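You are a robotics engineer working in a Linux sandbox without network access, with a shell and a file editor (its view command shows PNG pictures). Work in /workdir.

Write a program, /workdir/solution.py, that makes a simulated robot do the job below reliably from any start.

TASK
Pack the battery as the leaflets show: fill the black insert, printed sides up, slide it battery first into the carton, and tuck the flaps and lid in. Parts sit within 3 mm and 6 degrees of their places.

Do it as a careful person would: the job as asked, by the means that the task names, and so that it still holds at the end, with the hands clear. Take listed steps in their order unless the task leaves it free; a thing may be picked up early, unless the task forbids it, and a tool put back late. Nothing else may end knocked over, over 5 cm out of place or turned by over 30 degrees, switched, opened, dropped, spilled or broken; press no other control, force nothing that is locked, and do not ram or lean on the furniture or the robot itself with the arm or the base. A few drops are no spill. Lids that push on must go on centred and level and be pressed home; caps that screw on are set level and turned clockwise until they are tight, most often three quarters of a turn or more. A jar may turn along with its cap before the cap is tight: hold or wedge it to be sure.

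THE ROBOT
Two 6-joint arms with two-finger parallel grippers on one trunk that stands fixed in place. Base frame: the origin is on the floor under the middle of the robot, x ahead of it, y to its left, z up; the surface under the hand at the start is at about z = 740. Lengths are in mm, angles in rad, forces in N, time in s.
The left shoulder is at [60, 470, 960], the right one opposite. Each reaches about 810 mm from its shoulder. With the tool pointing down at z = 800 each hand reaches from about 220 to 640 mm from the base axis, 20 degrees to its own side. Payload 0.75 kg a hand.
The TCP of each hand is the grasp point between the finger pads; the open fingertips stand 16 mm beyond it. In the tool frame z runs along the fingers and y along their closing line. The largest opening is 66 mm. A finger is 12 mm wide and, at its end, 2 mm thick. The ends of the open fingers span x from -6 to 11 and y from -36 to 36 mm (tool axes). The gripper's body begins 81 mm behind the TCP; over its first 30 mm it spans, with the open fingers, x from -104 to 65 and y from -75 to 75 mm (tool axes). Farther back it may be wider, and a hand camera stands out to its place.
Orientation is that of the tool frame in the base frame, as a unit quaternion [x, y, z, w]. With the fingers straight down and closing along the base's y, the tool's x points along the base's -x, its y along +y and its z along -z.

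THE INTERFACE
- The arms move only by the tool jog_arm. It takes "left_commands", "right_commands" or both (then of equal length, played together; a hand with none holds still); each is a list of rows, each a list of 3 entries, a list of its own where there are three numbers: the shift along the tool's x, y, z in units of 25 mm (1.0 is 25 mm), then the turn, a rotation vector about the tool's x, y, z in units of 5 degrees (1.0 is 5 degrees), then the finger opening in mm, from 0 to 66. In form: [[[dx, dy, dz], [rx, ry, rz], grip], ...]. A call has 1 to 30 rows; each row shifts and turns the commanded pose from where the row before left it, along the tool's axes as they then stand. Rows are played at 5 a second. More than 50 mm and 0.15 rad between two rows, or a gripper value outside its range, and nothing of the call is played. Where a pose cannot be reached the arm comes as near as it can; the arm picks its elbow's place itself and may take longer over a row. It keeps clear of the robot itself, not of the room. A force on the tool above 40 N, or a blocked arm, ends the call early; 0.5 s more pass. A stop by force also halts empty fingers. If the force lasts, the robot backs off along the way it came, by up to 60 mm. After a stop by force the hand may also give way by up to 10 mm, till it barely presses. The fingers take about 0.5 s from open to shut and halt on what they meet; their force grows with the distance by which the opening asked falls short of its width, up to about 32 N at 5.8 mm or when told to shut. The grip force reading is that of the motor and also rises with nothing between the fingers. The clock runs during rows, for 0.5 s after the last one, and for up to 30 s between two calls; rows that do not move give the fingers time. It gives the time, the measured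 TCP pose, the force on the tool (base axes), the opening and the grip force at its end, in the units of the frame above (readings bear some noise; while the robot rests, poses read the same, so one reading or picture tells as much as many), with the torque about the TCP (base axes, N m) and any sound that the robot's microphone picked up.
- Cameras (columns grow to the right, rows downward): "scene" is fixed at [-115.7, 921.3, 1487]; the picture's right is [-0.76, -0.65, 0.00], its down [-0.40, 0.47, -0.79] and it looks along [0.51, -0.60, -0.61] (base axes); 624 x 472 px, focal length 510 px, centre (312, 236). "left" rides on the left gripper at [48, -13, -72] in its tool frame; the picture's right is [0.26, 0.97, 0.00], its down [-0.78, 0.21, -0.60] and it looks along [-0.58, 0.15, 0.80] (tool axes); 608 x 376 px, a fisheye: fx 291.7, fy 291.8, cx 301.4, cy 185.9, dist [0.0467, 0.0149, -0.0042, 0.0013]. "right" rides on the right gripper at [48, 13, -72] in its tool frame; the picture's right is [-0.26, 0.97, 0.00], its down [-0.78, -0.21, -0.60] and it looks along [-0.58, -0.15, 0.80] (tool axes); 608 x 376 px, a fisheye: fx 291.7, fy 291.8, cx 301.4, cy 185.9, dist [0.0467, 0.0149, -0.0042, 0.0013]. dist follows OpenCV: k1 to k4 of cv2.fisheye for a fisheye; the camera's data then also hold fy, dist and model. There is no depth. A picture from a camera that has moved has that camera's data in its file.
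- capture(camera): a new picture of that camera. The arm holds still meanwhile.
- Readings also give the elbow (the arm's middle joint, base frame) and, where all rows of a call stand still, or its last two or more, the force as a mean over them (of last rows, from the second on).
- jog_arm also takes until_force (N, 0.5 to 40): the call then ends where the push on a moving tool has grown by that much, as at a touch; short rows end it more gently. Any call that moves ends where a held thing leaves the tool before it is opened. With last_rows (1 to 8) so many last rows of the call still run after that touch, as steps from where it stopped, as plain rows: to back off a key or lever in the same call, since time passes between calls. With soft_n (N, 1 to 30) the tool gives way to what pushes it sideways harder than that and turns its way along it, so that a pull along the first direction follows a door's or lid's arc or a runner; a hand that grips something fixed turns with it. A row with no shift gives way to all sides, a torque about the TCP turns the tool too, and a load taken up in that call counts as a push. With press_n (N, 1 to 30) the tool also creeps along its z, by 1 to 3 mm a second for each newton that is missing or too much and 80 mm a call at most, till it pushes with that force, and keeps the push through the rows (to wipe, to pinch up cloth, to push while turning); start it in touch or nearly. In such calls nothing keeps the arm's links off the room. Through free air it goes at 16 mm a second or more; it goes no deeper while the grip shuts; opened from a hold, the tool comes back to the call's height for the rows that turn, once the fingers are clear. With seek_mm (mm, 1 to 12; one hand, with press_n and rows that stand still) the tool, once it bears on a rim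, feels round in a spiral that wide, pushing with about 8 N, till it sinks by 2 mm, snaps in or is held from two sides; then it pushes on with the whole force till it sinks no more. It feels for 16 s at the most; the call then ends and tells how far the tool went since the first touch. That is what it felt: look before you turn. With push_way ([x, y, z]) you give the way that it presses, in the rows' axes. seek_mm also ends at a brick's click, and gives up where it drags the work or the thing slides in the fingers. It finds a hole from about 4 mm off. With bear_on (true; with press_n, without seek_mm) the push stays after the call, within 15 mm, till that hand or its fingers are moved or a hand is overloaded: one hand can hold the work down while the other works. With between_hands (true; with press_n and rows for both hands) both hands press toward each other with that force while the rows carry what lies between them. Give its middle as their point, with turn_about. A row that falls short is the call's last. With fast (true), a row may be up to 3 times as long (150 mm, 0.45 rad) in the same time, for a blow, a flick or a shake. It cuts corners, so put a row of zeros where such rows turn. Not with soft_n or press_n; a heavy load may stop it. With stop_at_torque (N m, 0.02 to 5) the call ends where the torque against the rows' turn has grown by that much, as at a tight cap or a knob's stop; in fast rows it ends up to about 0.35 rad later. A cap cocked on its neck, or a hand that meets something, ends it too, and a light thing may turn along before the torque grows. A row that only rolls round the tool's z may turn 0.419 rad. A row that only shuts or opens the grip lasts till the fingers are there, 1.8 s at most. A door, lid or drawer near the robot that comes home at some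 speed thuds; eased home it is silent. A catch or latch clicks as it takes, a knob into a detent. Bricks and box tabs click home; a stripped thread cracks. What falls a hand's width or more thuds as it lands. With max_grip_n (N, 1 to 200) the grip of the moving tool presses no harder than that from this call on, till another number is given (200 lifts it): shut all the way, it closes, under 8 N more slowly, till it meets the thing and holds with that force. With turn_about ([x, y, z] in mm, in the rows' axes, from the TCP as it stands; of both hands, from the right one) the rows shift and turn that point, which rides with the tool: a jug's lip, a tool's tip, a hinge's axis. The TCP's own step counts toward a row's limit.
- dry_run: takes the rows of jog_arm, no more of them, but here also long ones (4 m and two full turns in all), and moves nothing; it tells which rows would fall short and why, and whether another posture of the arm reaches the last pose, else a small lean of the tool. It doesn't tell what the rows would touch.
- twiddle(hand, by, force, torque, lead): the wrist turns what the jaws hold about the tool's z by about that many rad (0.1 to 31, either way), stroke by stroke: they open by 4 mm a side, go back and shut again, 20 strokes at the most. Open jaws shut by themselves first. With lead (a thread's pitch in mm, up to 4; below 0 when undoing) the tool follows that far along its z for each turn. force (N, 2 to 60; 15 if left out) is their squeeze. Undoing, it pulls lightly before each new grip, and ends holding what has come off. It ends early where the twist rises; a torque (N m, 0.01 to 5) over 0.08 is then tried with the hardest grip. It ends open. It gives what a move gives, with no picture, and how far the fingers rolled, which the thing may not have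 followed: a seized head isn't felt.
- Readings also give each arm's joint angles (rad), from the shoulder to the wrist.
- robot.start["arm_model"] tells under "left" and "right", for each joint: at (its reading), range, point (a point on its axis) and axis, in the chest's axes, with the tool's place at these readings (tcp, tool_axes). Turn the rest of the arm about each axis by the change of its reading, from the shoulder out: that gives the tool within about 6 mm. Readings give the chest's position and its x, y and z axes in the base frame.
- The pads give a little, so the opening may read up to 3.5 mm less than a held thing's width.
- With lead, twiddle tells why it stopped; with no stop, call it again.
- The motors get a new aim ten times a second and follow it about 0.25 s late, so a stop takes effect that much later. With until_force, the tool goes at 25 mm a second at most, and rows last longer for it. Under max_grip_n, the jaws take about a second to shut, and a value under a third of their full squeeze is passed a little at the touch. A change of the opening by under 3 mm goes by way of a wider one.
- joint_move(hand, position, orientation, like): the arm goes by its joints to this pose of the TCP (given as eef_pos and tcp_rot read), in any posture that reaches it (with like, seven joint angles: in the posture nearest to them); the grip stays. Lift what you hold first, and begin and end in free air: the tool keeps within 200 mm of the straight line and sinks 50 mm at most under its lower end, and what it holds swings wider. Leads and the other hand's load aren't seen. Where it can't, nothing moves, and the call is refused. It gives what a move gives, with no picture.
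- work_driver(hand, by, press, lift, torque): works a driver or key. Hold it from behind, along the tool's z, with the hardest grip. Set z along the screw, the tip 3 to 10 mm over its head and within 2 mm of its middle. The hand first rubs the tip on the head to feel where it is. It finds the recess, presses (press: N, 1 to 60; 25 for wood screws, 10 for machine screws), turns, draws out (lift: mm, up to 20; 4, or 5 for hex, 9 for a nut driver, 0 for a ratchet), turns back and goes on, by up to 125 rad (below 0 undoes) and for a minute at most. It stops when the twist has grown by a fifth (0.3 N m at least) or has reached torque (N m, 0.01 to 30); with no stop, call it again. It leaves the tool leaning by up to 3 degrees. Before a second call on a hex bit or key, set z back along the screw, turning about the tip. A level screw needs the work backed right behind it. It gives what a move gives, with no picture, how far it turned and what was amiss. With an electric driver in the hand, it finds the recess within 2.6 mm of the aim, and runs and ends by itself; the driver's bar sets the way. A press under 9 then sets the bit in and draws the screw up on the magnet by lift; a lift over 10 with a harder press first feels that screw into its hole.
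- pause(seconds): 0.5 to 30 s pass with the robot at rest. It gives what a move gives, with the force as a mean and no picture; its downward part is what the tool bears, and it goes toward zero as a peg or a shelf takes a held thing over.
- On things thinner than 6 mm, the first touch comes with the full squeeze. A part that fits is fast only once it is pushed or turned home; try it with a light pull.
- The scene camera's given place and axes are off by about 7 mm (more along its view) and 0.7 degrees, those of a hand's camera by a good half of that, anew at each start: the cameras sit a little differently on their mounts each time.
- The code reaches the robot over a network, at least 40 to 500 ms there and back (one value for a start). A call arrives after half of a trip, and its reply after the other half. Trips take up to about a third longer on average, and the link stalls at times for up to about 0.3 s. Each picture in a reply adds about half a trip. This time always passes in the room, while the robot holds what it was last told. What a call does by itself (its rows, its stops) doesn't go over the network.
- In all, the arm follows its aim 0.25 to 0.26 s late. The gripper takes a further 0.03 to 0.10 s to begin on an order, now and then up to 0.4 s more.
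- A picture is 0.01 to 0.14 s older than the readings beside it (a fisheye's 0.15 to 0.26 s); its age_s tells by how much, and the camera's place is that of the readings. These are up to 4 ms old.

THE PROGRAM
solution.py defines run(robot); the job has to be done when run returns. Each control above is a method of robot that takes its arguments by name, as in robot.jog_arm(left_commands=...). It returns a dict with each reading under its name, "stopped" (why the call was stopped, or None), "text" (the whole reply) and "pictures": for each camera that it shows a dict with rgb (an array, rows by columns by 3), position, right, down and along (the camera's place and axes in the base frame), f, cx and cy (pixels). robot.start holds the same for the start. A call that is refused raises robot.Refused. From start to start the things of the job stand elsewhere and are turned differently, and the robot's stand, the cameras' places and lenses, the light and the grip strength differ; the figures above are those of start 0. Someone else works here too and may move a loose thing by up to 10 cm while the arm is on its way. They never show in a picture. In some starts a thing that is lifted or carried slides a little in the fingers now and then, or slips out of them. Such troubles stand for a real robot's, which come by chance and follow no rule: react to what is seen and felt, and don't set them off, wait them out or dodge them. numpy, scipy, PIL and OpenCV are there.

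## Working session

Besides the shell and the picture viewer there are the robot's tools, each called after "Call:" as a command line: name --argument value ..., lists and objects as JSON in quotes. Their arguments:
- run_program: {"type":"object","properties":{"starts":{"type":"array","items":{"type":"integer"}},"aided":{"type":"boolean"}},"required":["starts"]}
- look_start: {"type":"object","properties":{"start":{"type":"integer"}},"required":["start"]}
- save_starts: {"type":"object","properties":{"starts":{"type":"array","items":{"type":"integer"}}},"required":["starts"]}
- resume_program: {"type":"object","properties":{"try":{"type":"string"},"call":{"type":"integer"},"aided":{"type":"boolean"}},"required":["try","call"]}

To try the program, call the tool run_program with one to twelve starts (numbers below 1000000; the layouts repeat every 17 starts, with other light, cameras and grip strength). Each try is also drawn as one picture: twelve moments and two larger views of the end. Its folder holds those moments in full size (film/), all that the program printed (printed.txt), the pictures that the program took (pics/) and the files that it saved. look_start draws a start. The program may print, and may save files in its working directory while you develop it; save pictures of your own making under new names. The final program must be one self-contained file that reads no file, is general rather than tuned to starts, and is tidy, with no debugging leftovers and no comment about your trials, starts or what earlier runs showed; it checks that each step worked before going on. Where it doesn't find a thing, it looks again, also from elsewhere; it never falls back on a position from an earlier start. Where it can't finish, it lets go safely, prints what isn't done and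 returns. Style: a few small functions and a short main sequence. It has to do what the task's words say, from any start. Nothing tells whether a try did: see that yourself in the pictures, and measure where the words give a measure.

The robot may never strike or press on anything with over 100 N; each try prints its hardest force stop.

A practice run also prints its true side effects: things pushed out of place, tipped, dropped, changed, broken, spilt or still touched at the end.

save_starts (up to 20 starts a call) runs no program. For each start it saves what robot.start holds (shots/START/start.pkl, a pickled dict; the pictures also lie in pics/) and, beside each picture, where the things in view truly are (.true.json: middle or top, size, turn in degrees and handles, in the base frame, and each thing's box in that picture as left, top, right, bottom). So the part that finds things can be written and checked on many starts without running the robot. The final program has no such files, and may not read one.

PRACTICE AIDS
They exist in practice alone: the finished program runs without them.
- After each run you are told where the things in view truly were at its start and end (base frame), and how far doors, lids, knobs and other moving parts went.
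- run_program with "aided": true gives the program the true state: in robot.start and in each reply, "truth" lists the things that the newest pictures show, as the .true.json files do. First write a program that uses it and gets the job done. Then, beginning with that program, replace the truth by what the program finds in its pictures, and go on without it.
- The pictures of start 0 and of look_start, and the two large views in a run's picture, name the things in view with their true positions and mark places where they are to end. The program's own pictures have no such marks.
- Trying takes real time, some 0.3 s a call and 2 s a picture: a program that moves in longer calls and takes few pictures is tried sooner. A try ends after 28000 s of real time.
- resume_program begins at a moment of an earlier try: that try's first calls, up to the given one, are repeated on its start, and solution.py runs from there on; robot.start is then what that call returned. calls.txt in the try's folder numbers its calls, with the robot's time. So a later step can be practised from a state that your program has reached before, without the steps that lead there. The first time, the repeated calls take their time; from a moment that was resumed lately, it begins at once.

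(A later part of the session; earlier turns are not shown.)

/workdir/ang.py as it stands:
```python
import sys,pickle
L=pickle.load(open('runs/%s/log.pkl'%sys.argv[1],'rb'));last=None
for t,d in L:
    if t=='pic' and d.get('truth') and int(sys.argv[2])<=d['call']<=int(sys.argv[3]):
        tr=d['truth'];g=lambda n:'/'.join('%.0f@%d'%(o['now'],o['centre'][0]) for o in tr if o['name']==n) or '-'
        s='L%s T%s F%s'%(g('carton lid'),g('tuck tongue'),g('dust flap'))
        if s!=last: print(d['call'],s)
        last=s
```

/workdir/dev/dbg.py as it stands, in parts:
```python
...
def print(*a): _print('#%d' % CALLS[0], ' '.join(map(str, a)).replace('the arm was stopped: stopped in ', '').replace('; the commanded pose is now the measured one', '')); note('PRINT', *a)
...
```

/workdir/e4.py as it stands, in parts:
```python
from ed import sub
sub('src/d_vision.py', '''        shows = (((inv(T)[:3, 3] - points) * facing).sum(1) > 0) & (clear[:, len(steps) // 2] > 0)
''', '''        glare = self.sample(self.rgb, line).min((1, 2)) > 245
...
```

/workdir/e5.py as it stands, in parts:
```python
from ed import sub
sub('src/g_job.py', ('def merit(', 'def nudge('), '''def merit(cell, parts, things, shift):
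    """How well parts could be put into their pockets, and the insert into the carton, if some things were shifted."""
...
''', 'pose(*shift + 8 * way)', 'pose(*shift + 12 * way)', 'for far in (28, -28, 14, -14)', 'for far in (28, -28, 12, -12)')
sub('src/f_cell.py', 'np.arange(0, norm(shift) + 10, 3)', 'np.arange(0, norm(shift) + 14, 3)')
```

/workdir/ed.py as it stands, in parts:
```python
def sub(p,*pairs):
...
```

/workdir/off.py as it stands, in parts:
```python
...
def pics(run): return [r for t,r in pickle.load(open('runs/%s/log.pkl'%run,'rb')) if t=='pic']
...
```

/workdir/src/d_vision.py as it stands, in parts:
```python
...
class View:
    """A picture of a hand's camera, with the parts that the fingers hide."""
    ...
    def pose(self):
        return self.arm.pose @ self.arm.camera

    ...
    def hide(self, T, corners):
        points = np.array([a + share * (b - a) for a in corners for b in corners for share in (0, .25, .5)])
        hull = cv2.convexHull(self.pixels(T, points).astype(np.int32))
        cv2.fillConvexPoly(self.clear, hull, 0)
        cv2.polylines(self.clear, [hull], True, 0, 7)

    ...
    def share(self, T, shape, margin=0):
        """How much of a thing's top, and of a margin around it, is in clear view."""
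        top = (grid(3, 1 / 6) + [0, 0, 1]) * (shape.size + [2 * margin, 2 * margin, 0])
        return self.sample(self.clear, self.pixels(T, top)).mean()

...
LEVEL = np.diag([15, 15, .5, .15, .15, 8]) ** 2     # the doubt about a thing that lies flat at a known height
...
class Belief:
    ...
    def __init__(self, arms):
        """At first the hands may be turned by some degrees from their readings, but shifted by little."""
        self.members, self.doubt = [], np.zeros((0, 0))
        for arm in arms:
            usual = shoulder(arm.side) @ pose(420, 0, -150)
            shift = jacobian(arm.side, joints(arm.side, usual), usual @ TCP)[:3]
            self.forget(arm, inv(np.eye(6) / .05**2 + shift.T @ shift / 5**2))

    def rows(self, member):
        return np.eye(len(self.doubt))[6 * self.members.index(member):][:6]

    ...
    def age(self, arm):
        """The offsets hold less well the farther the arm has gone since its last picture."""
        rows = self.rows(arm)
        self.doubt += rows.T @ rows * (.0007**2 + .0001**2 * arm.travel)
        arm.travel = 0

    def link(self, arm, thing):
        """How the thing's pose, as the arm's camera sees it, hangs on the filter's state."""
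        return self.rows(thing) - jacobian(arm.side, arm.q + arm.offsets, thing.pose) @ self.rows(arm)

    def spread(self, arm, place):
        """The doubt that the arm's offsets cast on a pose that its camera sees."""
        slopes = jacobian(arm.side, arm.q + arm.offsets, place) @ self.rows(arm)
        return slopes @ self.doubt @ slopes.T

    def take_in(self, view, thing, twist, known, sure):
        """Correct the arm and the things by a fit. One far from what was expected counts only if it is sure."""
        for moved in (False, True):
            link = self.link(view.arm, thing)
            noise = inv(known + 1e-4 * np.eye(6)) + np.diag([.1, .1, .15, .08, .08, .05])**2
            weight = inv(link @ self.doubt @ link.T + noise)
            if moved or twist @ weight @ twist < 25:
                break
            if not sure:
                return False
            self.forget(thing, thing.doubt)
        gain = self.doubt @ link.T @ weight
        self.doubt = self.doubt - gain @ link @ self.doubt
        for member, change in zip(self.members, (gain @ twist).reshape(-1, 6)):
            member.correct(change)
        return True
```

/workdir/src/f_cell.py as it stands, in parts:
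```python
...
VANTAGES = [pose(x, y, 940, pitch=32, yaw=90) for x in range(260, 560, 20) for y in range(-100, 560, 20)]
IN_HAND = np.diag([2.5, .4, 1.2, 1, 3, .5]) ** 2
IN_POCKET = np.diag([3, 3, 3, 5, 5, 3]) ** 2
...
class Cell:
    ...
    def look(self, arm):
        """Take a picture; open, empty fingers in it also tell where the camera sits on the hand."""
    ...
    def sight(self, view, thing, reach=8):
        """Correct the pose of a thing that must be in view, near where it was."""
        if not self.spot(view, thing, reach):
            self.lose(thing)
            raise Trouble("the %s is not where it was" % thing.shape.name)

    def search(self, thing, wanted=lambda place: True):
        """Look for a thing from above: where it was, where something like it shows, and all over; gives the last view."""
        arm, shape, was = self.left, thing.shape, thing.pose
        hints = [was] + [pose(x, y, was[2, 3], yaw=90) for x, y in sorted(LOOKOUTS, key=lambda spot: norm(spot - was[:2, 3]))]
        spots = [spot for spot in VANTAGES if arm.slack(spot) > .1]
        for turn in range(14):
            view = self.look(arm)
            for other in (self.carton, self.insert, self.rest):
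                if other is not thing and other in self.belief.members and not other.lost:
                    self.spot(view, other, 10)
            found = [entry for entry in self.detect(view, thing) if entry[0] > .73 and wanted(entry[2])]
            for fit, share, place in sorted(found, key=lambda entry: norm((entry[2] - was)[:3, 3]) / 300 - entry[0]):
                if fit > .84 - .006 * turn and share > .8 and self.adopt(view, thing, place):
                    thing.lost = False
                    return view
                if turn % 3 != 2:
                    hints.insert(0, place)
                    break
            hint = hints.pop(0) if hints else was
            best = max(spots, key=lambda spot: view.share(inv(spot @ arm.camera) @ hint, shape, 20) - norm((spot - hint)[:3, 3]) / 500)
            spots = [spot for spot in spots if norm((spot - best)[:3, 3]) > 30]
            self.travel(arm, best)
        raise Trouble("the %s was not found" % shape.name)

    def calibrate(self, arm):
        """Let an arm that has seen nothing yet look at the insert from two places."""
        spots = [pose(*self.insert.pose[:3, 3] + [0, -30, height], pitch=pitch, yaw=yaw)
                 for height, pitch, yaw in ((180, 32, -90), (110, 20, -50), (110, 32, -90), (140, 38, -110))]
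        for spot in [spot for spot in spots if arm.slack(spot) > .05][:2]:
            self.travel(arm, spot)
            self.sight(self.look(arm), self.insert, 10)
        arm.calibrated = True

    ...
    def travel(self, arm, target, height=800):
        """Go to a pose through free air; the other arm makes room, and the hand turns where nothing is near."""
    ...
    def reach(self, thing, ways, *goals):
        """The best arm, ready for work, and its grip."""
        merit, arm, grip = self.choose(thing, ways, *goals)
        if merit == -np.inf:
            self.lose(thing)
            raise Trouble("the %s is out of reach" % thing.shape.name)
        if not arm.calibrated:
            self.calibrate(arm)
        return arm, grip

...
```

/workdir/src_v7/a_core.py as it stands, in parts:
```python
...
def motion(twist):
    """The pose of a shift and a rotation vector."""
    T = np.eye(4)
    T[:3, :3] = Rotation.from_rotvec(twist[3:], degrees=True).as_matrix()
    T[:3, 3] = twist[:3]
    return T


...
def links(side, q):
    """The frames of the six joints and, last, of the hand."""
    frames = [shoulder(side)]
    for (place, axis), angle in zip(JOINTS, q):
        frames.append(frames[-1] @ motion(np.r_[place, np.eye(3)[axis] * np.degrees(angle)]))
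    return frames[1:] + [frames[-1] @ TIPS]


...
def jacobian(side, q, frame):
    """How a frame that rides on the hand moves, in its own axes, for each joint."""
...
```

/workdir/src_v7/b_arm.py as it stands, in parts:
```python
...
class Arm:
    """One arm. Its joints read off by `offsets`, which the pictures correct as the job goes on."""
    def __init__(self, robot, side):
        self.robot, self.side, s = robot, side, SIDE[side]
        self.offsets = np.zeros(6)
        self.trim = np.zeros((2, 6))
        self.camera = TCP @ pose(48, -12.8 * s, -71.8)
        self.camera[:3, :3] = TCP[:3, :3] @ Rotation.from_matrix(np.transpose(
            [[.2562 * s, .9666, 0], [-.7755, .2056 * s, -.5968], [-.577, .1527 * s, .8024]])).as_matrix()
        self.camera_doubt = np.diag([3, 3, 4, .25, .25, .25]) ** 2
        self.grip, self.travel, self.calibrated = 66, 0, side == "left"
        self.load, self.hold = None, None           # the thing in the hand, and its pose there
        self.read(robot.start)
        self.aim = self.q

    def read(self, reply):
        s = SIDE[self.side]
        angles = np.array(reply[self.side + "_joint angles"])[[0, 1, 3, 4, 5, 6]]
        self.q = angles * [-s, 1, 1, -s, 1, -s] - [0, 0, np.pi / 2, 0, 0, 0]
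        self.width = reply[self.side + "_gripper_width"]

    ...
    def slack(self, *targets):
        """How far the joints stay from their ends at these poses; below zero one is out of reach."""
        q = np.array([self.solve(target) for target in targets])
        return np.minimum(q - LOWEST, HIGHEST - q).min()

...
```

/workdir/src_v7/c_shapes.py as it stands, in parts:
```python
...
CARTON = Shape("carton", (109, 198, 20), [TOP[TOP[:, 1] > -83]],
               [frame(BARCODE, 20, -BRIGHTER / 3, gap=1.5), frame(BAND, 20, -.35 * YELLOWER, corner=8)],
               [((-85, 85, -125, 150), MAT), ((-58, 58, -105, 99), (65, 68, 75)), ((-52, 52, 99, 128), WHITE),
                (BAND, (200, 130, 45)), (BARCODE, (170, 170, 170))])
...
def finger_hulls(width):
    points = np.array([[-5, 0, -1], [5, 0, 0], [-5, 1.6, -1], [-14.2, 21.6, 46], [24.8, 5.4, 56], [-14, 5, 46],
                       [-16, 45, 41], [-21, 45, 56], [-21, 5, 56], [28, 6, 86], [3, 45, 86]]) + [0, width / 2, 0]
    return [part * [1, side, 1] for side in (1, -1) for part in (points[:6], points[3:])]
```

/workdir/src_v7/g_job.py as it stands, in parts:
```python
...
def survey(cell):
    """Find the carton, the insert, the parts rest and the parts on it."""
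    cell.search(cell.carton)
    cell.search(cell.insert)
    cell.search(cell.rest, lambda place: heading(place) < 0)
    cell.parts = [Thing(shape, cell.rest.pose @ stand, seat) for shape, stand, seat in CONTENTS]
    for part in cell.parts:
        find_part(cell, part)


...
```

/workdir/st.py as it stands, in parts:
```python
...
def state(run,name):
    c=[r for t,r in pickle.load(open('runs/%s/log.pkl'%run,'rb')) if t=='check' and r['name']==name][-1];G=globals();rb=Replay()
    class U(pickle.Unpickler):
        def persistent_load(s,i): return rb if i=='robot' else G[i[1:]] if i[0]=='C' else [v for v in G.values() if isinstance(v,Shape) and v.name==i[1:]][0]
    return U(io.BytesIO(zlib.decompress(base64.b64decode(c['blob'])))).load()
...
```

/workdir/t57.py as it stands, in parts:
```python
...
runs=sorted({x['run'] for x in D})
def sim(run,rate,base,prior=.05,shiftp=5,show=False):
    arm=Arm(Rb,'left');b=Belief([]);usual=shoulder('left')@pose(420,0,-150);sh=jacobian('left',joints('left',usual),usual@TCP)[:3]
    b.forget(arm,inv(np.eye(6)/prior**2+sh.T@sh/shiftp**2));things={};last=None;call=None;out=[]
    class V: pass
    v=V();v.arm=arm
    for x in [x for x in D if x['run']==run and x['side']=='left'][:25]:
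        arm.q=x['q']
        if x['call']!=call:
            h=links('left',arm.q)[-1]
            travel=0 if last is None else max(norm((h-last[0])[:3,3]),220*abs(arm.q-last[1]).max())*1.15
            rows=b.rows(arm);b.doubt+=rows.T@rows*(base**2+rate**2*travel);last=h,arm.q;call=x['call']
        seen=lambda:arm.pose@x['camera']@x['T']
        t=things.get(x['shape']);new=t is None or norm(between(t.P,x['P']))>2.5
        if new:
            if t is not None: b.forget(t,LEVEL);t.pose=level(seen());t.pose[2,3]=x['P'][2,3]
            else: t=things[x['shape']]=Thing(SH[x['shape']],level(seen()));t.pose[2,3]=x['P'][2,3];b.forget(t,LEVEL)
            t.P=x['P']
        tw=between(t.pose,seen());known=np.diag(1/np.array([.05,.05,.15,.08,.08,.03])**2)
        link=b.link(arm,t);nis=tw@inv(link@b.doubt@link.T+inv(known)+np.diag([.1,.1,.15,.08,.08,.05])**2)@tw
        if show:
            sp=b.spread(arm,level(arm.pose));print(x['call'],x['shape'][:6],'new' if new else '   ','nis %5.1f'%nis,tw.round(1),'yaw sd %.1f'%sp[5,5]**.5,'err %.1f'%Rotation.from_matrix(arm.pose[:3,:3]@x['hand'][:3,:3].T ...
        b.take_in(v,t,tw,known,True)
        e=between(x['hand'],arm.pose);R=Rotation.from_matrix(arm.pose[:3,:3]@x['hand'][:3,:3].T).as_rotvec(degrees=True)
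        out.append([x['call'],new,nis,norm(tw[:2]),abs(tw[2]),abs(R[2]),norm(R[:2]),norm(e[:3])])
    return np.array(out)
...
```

```bash
cd /workdir && python3 - <<'E'
from ed import sub
sub('src/d_vision.py','''    def link(self, arm, thing):
        """How the thing's pose, as the arm's camera sees it, hangs on the filter's state."""
        return self.rows(thing) - jacobian(arm.side, arm.q + arm.offsets, thing.pose) @ self.rows(arm)

    def spread(self, arm, place):
        """The doubt that the arm's offsets cast on a pose that its camera sees."""
        slopes = jacobian(arm.side, arm.q + arm.offsets, place) @ self.rows(arm)
        return slopes @ self.doubt @ slopes.T
''','''    def slopes(self, arm, place):
        """How a pose that the arm's camera sees hangs on its offsets; at the bare readings, so that the same view always tells the same."""
        return jacobian(arm.side, arm.q, links(arm.side, arm.q)[-1] @ inv(arm.pose) @ place) @ self.rows(arm)

    def spread(self, arm, place):
        """The doubt that the arm's offsets cast on a pose that its camera sees."""
        slopes = self.slopes(arm, place)
        return slopes @ self.doubt @ slopes.T
''')
sub('src/d_vision.py','''        for moved in (False, True):
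            link = self.link(view.arm, thing)
            noise = inv(known + 1e-4 * np.eye(6)) + np.diag([.1, .1, .15, .08, .08, .05])**2
''','''        link = self.rows(thing) - self.slopes(view.arm, thing.pose @ motion(twist))
        noise = inv(known + 1e-4 * np.eye(6)) + np.diag([.1, .1, .15, .08, .08, .05])**2
        for moved in (False, True):
''')
s=open('t57.py').read()
s=s.replace("link=b.link(arm,t)","link=b.rows(t)-b.slopes(arm,t.pose@motion(tw))").replace("shiftp=5,","shiftp=5,wide=1,")
s=s.replace("things={};","things={};LEVEL=np.diag([15*wide,15*wide,.5,.15,.15,8*wide])**2;")
s=s.replace("t.P=x['P']","t.P=x['P'];t.doubt=LEVEL")
open('t57.py','w').write(s)
E
python3 t57.py "[(.0001,.0007),(.0002,.0007),(.0003,.0007),(.0004,.0007),(.0002,.0007,.05,5,3),(.0003,.0007,.05,5,3),(.0003,.0007,.07,6,3),(.0003,.0015,.07,6,3)]"; python3 t57.py "(.0003,.0007,.07,6,3)" 078_start1053 077_start1064 | cut -c1-150 | awk 'NR<=12 || (NR>=25 && NR<40)'
```

```text
(0.0001, 0.0007) gate fails 78/668 nis [ 4.8 28.3] xy miss [ 0.7  3.3 17.4 34.5] z miss [0.3 1.3 7.4] yaw err [0.6 3.9 8.3] late yaw [0.5 1.8 7.8] tilt [0.1 1.2]
(0.0002, 0.0007) gate fails 52/668 nis [ 3.  20.3] xy miss [ 0.8  3.5 18.1 33.2] z miss [0.3 1.5 7.1] yaw err [0.6 3.6 8.3] late yaw [0.5 1.8 7.8] tilt [0.1 0.9]
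(0.0003, 0.0007) gate fails 49/668 nis [ 2.2 15.7] xy miss [ 0.8  3.7 19.3 31.9] z miss [0.4 1.6 7.4] yaw err [0.5 3.5 8.3] late yaw [0.5 1.7 7.5] tilt [0.1 0.6]
(0.0004, 0.0007) gate fails 42/668 nis [ 1.6 14. ] xy miss [ 0.8  3.7 20.  30.6] z miss [0.4 1.7 7.6] yaw err [0.6 2.7 8.3] late yaw [0.5 1.7 7.2] tilt [0.1 0.5]
(0.0002, 0.0007, 0.05, 5, 3) gate fails 52/668 nis [ 2.9 20.1] xy miss [ 0.8  3.6 18.2 33.4] z miss [0.3 1.6 7.6] yaw err [0.5 3.6 8.5] late yaw [0.5 1.8 8.5] tilt [0.1 0.9]
(0.0003, 0.0007, 0.05, 5, 3) gate fails 49/668 nis [ 2.1 16. ] xy miss [ 0.8  3.6 18.8 32.2] z miss [0.3 1.6 7.8] yaw err [0.5 3.6 8.4] late yaw [0.5 1.7 8.4] tilt [0.1 0.7]
(0.0003, 0.0007, 0.07, 6, 3) gate fails 48/668 nis [ 2.1 16. ] xy miss [ 0.8  3.7 18.2 34.3] z miss [0.3 1.6 8. ] yaw err [0.5 3.6 8.8] late yaw [0.5 1.7 8.8] tilt [0.1 0.7]
(0.0003, 0.0015, 0.07, 6, 3) gate fails 35/668 nis [ 1.7 11.8] xy miss [ 0.8  3.7 19.1 34.1] z miss [0.3 1.7 8.1] yaw err [0.5 3.6 8.8] late yaw [0.5 1.7 8.8] tilt [0.1 0.6]
078_start1053
3 carton new nis   2.4 [ 0.   0.   5.4  4.4 -1.1  0. ] yaw sd 4.8 err 3.6 [389. 430. 958.]
4 carton     nis  23.2 [-1.1  0.4 -0.5 -0.2  0.2 -0.3] yaw sd 3.9 err 1.2 [383. 434. 944.]
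6 insert new nis   3.0 [-0.   0.  -5.8  1.6  1.  -0. ] yaw sd 4.0 err 2.4 [296. 138. 938.]
7 insert     nis   1.3 [-0.1  0.3 -0.3  0.  -0.1  0. ] yaw sd 1.4 err 7.8 [301. 138. 943.]
9 insert     nis  53.3 [34.3 -1.2  2.6 -0.2 -0.9  0.2] yaw sd 1.5 err 7.9 [537. 221. 939.]
9 parts  new nis   4.5 [-0.   0.  -1.8  0.  -0.2  0. ] yaw sd 1.4 err 8.5 [537. 223. 937.]
10 insert     nis   9.0 [-0.3  0.9  0.6  0.1 -0.1 -0. ] yaw sd 1.4 err 8.5 [537. 224. 938.]
10 parts      nis  32.4 [ 0.2 -1.1 -1.  -0.  -0.1 -0. ] yaw sd 1.4 err 8.7 [537. 224. 938.]
11 insert     nis   0.9 [-0.3 -0.2  0.2 -0.  -0.  -0. ] yaw sd 1.4 err 8.5 [536. 224. 938.]
11 parts      nis   1.2 [-0.  -0.1 -0.4 -0.  -0.   0. ] yaw sd 1.4 err 8.8 [537. 224. 938.]
12 insert     nis   0.8 [-0.2 -0.   0.2 -0.   0.  -0. ] yaw sd 1.4 err 8.5 [537. 224. 938.]
7 insert     nis  10.3 [ 0.8 -0.1 -0.4  0.  -0.   0. ] yaw sd 1.4 err -4.6 [312. 198. 948.]
9 insert     nis  15.8 [-14.1  10.2   1.5  -0.1  -0.    0.8] yaw sd 1.4 err -3.8 [521.  65. 940.]
13 insert     nis   7.6 [-0.8 -2.7 -2.   0.1  0.1 -0.3] yaw sd 1.0 err -2.0 [464. 141. 939.]
15 insert     nis   2.9 [ 0.6  1.1  0.5 -0.1 -0.2  0.4] yaw sd 1.0 err -1.4 [528. 100. 941.]
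17 parts  new nis   2.2 [ 0.   0.  -3.  -0.4  0.1  0. ] yaw sd 1.0 err -1.9 [543. 180. 939.]
18 parts      nis   2.4 [ 0.4 -0.2 -0.3 -0.   0.   0.1] yaw sd 1.0 err -1.8 [544. 180. 942.]
19 parts      nis   0.8 [-0.  -0.4 -0.4 -0.   0.  -0. ] yaw sd 1.0 err -1.8 [544. 180. 942.]
20 parts      nis   0.9 [-0.  -0.3 -0.3 -0.   0.   0.1] yaw sd 1.0 err -1.8 [544. 180. 943.]
21 parts      nis   0.7 [ 0.1 -0.2 -0.2 -0.   0.1  0. ] yaw sd 1.0 err -1.8 [544. 180. 943.]
46 insert     nis  23.9 [ 6.5 -2.2  3.   1.   0.  -0.8] yaw sd 1.0 err -2.6 [378. 131. 781.]
48 insert     nis  18.4 [ 1.2  1.8  0.6  0.4  0.3 -0.1] yaw sd 0.9 err -0.8 [382. 148. 757.]
63 insert     nis   6.2 [0.2 0.9 0.5 0.2 0.2 0.1] yaw sd 0.9 err -0.3 [382. 148. 775.]
90 insert     nis   1.5 [ 0.8 -0.4 -0.8  0.3  0.  -0.4] yaw sd 1.1 err 0.4 [347. 141. 774.]
129 insert     nis   1.8 [-0.7  0.4  0.4  0.   0.4 -0.2] yaw sd 1.0 err 0.4 [364. 147. 782.]
147 insert     nis   3.9 [ 0.7 -3.   0.  -0.   0.3 -0.1] yaw sd 1.0 err 0.6 [344. 252. 776.]
```

```bash
cd /workdir && python3 - <<'E'
from ed import sub
sub('src/d_vision.py',"(.0007**2 + .0001**2 * arm.travel)","(.001**2 + .00025**2 * arm.travel)")
sub('src/d_vision.py',"np.eye(6) / .05**2","np.eye(6) / .06**2")
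sub('src/b_arm.py','self.grip, self.travel, self.calibrated = 66, 0, side == "left"','self.grip, self.travel, self.calibrated = 66, 0, False')
sub('src/f_cell.py','''    def calibrate(self, arm):
        """Let an arm that has seen nothing yet look at the insert from two places."""
        spots = [pose(*self.insert.pose[:3, 3] + [0, -30, height], pitch=pitch, yaw=yaw)
                 for height, pitch, yaw in ((180, 32, -90), (110, 20, -50), (110, 32, -90), (140, 38, -110))]
        for spot in [spot for spot in spots if arm.slack(spot) > .05][:2]:
            self.travel(arm, spot)
            self.sight(self.look(arm), self.insert, 10)
''','''    def calibrate(self, arm, thing):
        """Let an arm look at a thing from two places, which tells how far its hand is turned from the readings."""
        spots = [pose(*thing.pose[:3, 3] + [0, y, z], pitch=pitch, yaw=yaw) for y, z, pitch, yaw in FIRST_LOOKS[arm.side]]
        for spot in [spot for spot in spots if arm.slack(spot) > .05][:2]:
            self.travel(arm, spot)
            self.sight(self.look(arm), thing, 10)
''')
sub('src/f_cell.py',"            self.calibrate(arm)\n","            self.calibrate(arm, self.insert)\n")
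sub('src/f_cell.py',"IN_HAND = np","""FIRST_LOOKS = {"left": ((-10, 170, 32, 90), (-140, 170, 32, 90), (-70, 130, 32, 90)),
               "right": ((-30, 180, 32, -90), (-30, 110, 20, -50), (-30, 110, 32, -90), (-30, 140, 38, -110))}
IN_HAND = np""")
sub('src/f_cell.py','''                if other is not thing and other in self.belief.members and not other.lost:
                    self.spot''','''                in_view = view.share(inv(view.pose) @ other.pose, other.shape) > .25
                if other is not thing and other in self.belief.members and in_view and not other.lost:
                    self.spot''')
sub('src/g_job.py',"    cell.search(cell.carton)\n","    cell.search(cell.carton)\n    cell.calibrate(cell.left, cell.carton)\n")
E
cat > t59.py <<'E'
from off import *
r=pics('077_start1036')[0];arm=Arm(Rb,'left');v=View(arm,r['picture'])
for h in finger_hulls(66): v.hide(inv(arm.camera),h)
for x in (270,320,370,420,470,520):
  for y in (340,390,540,590):
    C=pose(x,y,770.5,yaw=180);S=[pose(*C[:3,3]+[0,a,z],pitch=p,yaw=w) for a,z,p,w in FIRST_LOOKS['left']]
    print(x,y,*['slack %.2f share %.2f |'%(arm.slack(s),v.share(inv(s@arm.camera)@C,CARTON)) for s in S])
E
python3 t59.py;  python3 notes.py 078_start1008 240 270 | cut -c1-150; python3 ang.py 078_start1008 200 270
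```

```text
270 340 slack 0.62 share 1.00 | slack 0.70 share 0.88 | slack 0.59 share 0.98 |
270 390 slack 0.62 share 1.00 | slack 0.69 share 0.88 | slack 0.55 share 0.98 |
270 540 slack 0.70 share 1.00 | slack 0.63 share 0.88 | slack 0.64 share 0.98 |
270 590 slack 0.64 share 1.00 | slack 0.68 share 0.88 | slack 0.73 share 0.98 |
320 340 slack 0.78 share 1.00 | slack 0.76 share 0.88 | slack 0.74 share 0.98 |
320 390 slack 0.78 share 1.00 | slack 0.84 share 0.88 | slack 0.71 share 0.98 |
320 540 slack 0.72 share 1.00 | slack 0.79 share 0.88 | slack 0.79 share 0.98 |
320 590 slack 0.66 share 1.00 | slack 0.83 share 0.88 | slack 0.86 share 0.98 |
370 340 slack 0.95 share 1.00 | slack 0.82 share 0.88 | slack 0.80 share 0.98 |
370 390 slack 0.95 share 1.00 | slack 0.88 share 0.88 | slack 0.88 share 0.98 |
370 540 slack 0.72 share 1.00 | slack 0.92 share 0.88 | slack 0.93 share 0.98 |
370 590 slack 0.65 share 1.00 | slack 0.84 share 0.88 | slack 0.85 share 0.98 |
420 340 slack 1.00 share 1.00 | slack 0.89 share 0.88 | slack 0.86 share 0.98 |
420 390 slack 0.93 share 1.00 | slack 0.94 share 0.88 | slack 0.92 share 0.98 |
420 540 slack 0.71 share 1.00 | slack 0.90 share 0.88 | slack 0.90 share 0.98 |
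420 590 slack 0.63 share 1.00 | slack 0.83 share 0.88 | slack 0.83 share 0.98 |
470 340 slack 0.93 share 1.00 | slack 0.84 share 0.88 | slack 0.85 share 0.98 |
470 390 slack 0.88 share 1.00 | slack 0.89 share 0.88 | slack 0.87 share 0.98 |
470 540 slack 0.67 share 1.00 | slack 0.86 share 0.88 | slack 0.82 share 0.98 |
470 590 slack 0.58 share 1.00 | slack 0.79 share 0.88 | slack 0.78 share 0.98 |
520 340 slack 0.77 share 1.00 | slack 0.69 share 0.88 | slack 0.70 share 0.98 |
520 390 slack 0.77 share 1.00 | slack 0.73 share 0.88 | slack 0.72 share 0.98 |
520 540 slack 0.60 share 1.00 | slack 0.76 share 0.88 | slack 0.68 share 0.98 |
520 590 slack 0.51 share 1.00 | slack 0.72 share 0.88 | slack 0.63 share 0.98 |
#242 track l carton True 0.72 124/153 [ 0.32 -1.58 0.07 0.08 0.03 0.26]
#244 jog_arm ['heard: thud']
#247 track l carton True 0.93 107/111 [ 0.45 0.33 -0.02 0.01 -0.04 0.07]
#249 track l carton True 0.92 206/214 [ 0.52 0.2 -0.61 0.03 -0.16 0.08]
#256 track l carton True 0.91 99/104 [ 0.03 -0.75 0.57 0.04 0.05 -0.12]
#256 band (np.float64(-20.75), np.float64(-4.75))
#259 fingers (66,) w 66.0 [-0.32 0.27 0.12] F 0.0
#259 PRINT Trying again: the lid is not tucked in
#261 track l carton True 0.92 207/215 [-0.14 0.44 -0.62 0.14 -0.12 0.04]
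#263 jog_arm ['heard: thud']
#265 jog_arm ['heard: thud, thud, thud, thud']
#268 track l carton True 0.95 106/109 [ 0. 0.17 0.57 0.05 0.06 -0.06]
#268 band (np.float64(-5.5), np.float64(0.0))
#269 PRINT The battery is packed.
200 L106@420 T80@420 F105@476/105@364
213 L107@419 T80@419 F105@475/105@363
242 L107@419 T80@419 F105@363/43@466
247 L107@419 T80@419 F44@466/43@372
256 L80@419 T20@419 F44@372/44@466
261 L80@419 T20@419 F44@466/44@372
268 L12@419 T-7@419 F6@464
```

```bash
cd /workdir && ls && wc -l src/* && cat build.py
```

```text
ang.py
bench.py
build.py
dev
drops.py
dry.py
e1.py
e2.py
e3.py
e4.py
e5.py
ed.py
expo.py
fake.py
fin.py
final_063.py
fit_fing.py
fit_fing2.py
fit_ins.py
fit_ins0.py
fit_sag.py
fl.py
gr.py
hp.py
hp2.py
hp3.py
ip.py
jq.py
kinerr.py
lid.py
mf.py
mont.py
multi.py
noise.py
notes.py
off.py
pics
rb.py
rect0.py
runs
sf.py
shots
show.py
showfit.py
sj.py
solution.py
src
src_v1
src_v2
src_v3
src_v4
src_v5
src_v6
src_v7
st.py
start0
summ.py
t1.py
t10.py
t11.py
t12.py
t13.py
t14.py
t15.py
t16.py
t17.py
t18.py
t19.py
t2.py
t20.py
t21.py
t22.py
t23.py
t24.py
t25.py
t26.py
t27.py
t28.py
t29.py
t3.py
t30.py
t31.py
t32.py
t4.py
t40.py
t41.py
t42.py
t43.py
t44.py
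t45.py
t46.py
t47.py
t48.py
t49.py
t5.py
t50.py
t51.py
t52.py
t53.py
t54.py
t55.py
t56.py
t57.py
t58.py
t59.py
t6.py
t7.py
t8.py
t9.py
tools.py
tr.py
trh.py
v
ver.py
  114 src/a_core.py
  115 src/b_arm.py
  110 src/c_shapes.py
  214 src/d_vision.py
   55 src/e_grips.py
  315 src/f_cell.py
  326 src/g_job.py
   25 src/h_main.py
 1274 total
# build.py main.py [run checkpoint]  -> solution.py with hooks;  build.py final -> clean program
import sys,glob,pickle
s=''.join(open(f).read() for f in sorted(glob.glob('src/*.py')))
if sys.argv[1]!='final':
    s+=open('dev/dbg.py').read()
    if len(sys.argv)>2:
        c=[r for t,r in pickle.load(open('runs/%s/log.pkl'%sys.argv[2],'rb')) if t=='check' and r['name']==sys.argv[3]][-1]
        s+='RESUME = (%d, "%s")\n'%(c['call'],c['blob']);print('resume at call',c['call'])
    s+=open('dev/'+sys.argv[1]).read()
open('solution.py','w').write(s.rstrip()+'\n');compile(s,'solution.py','exec')
```

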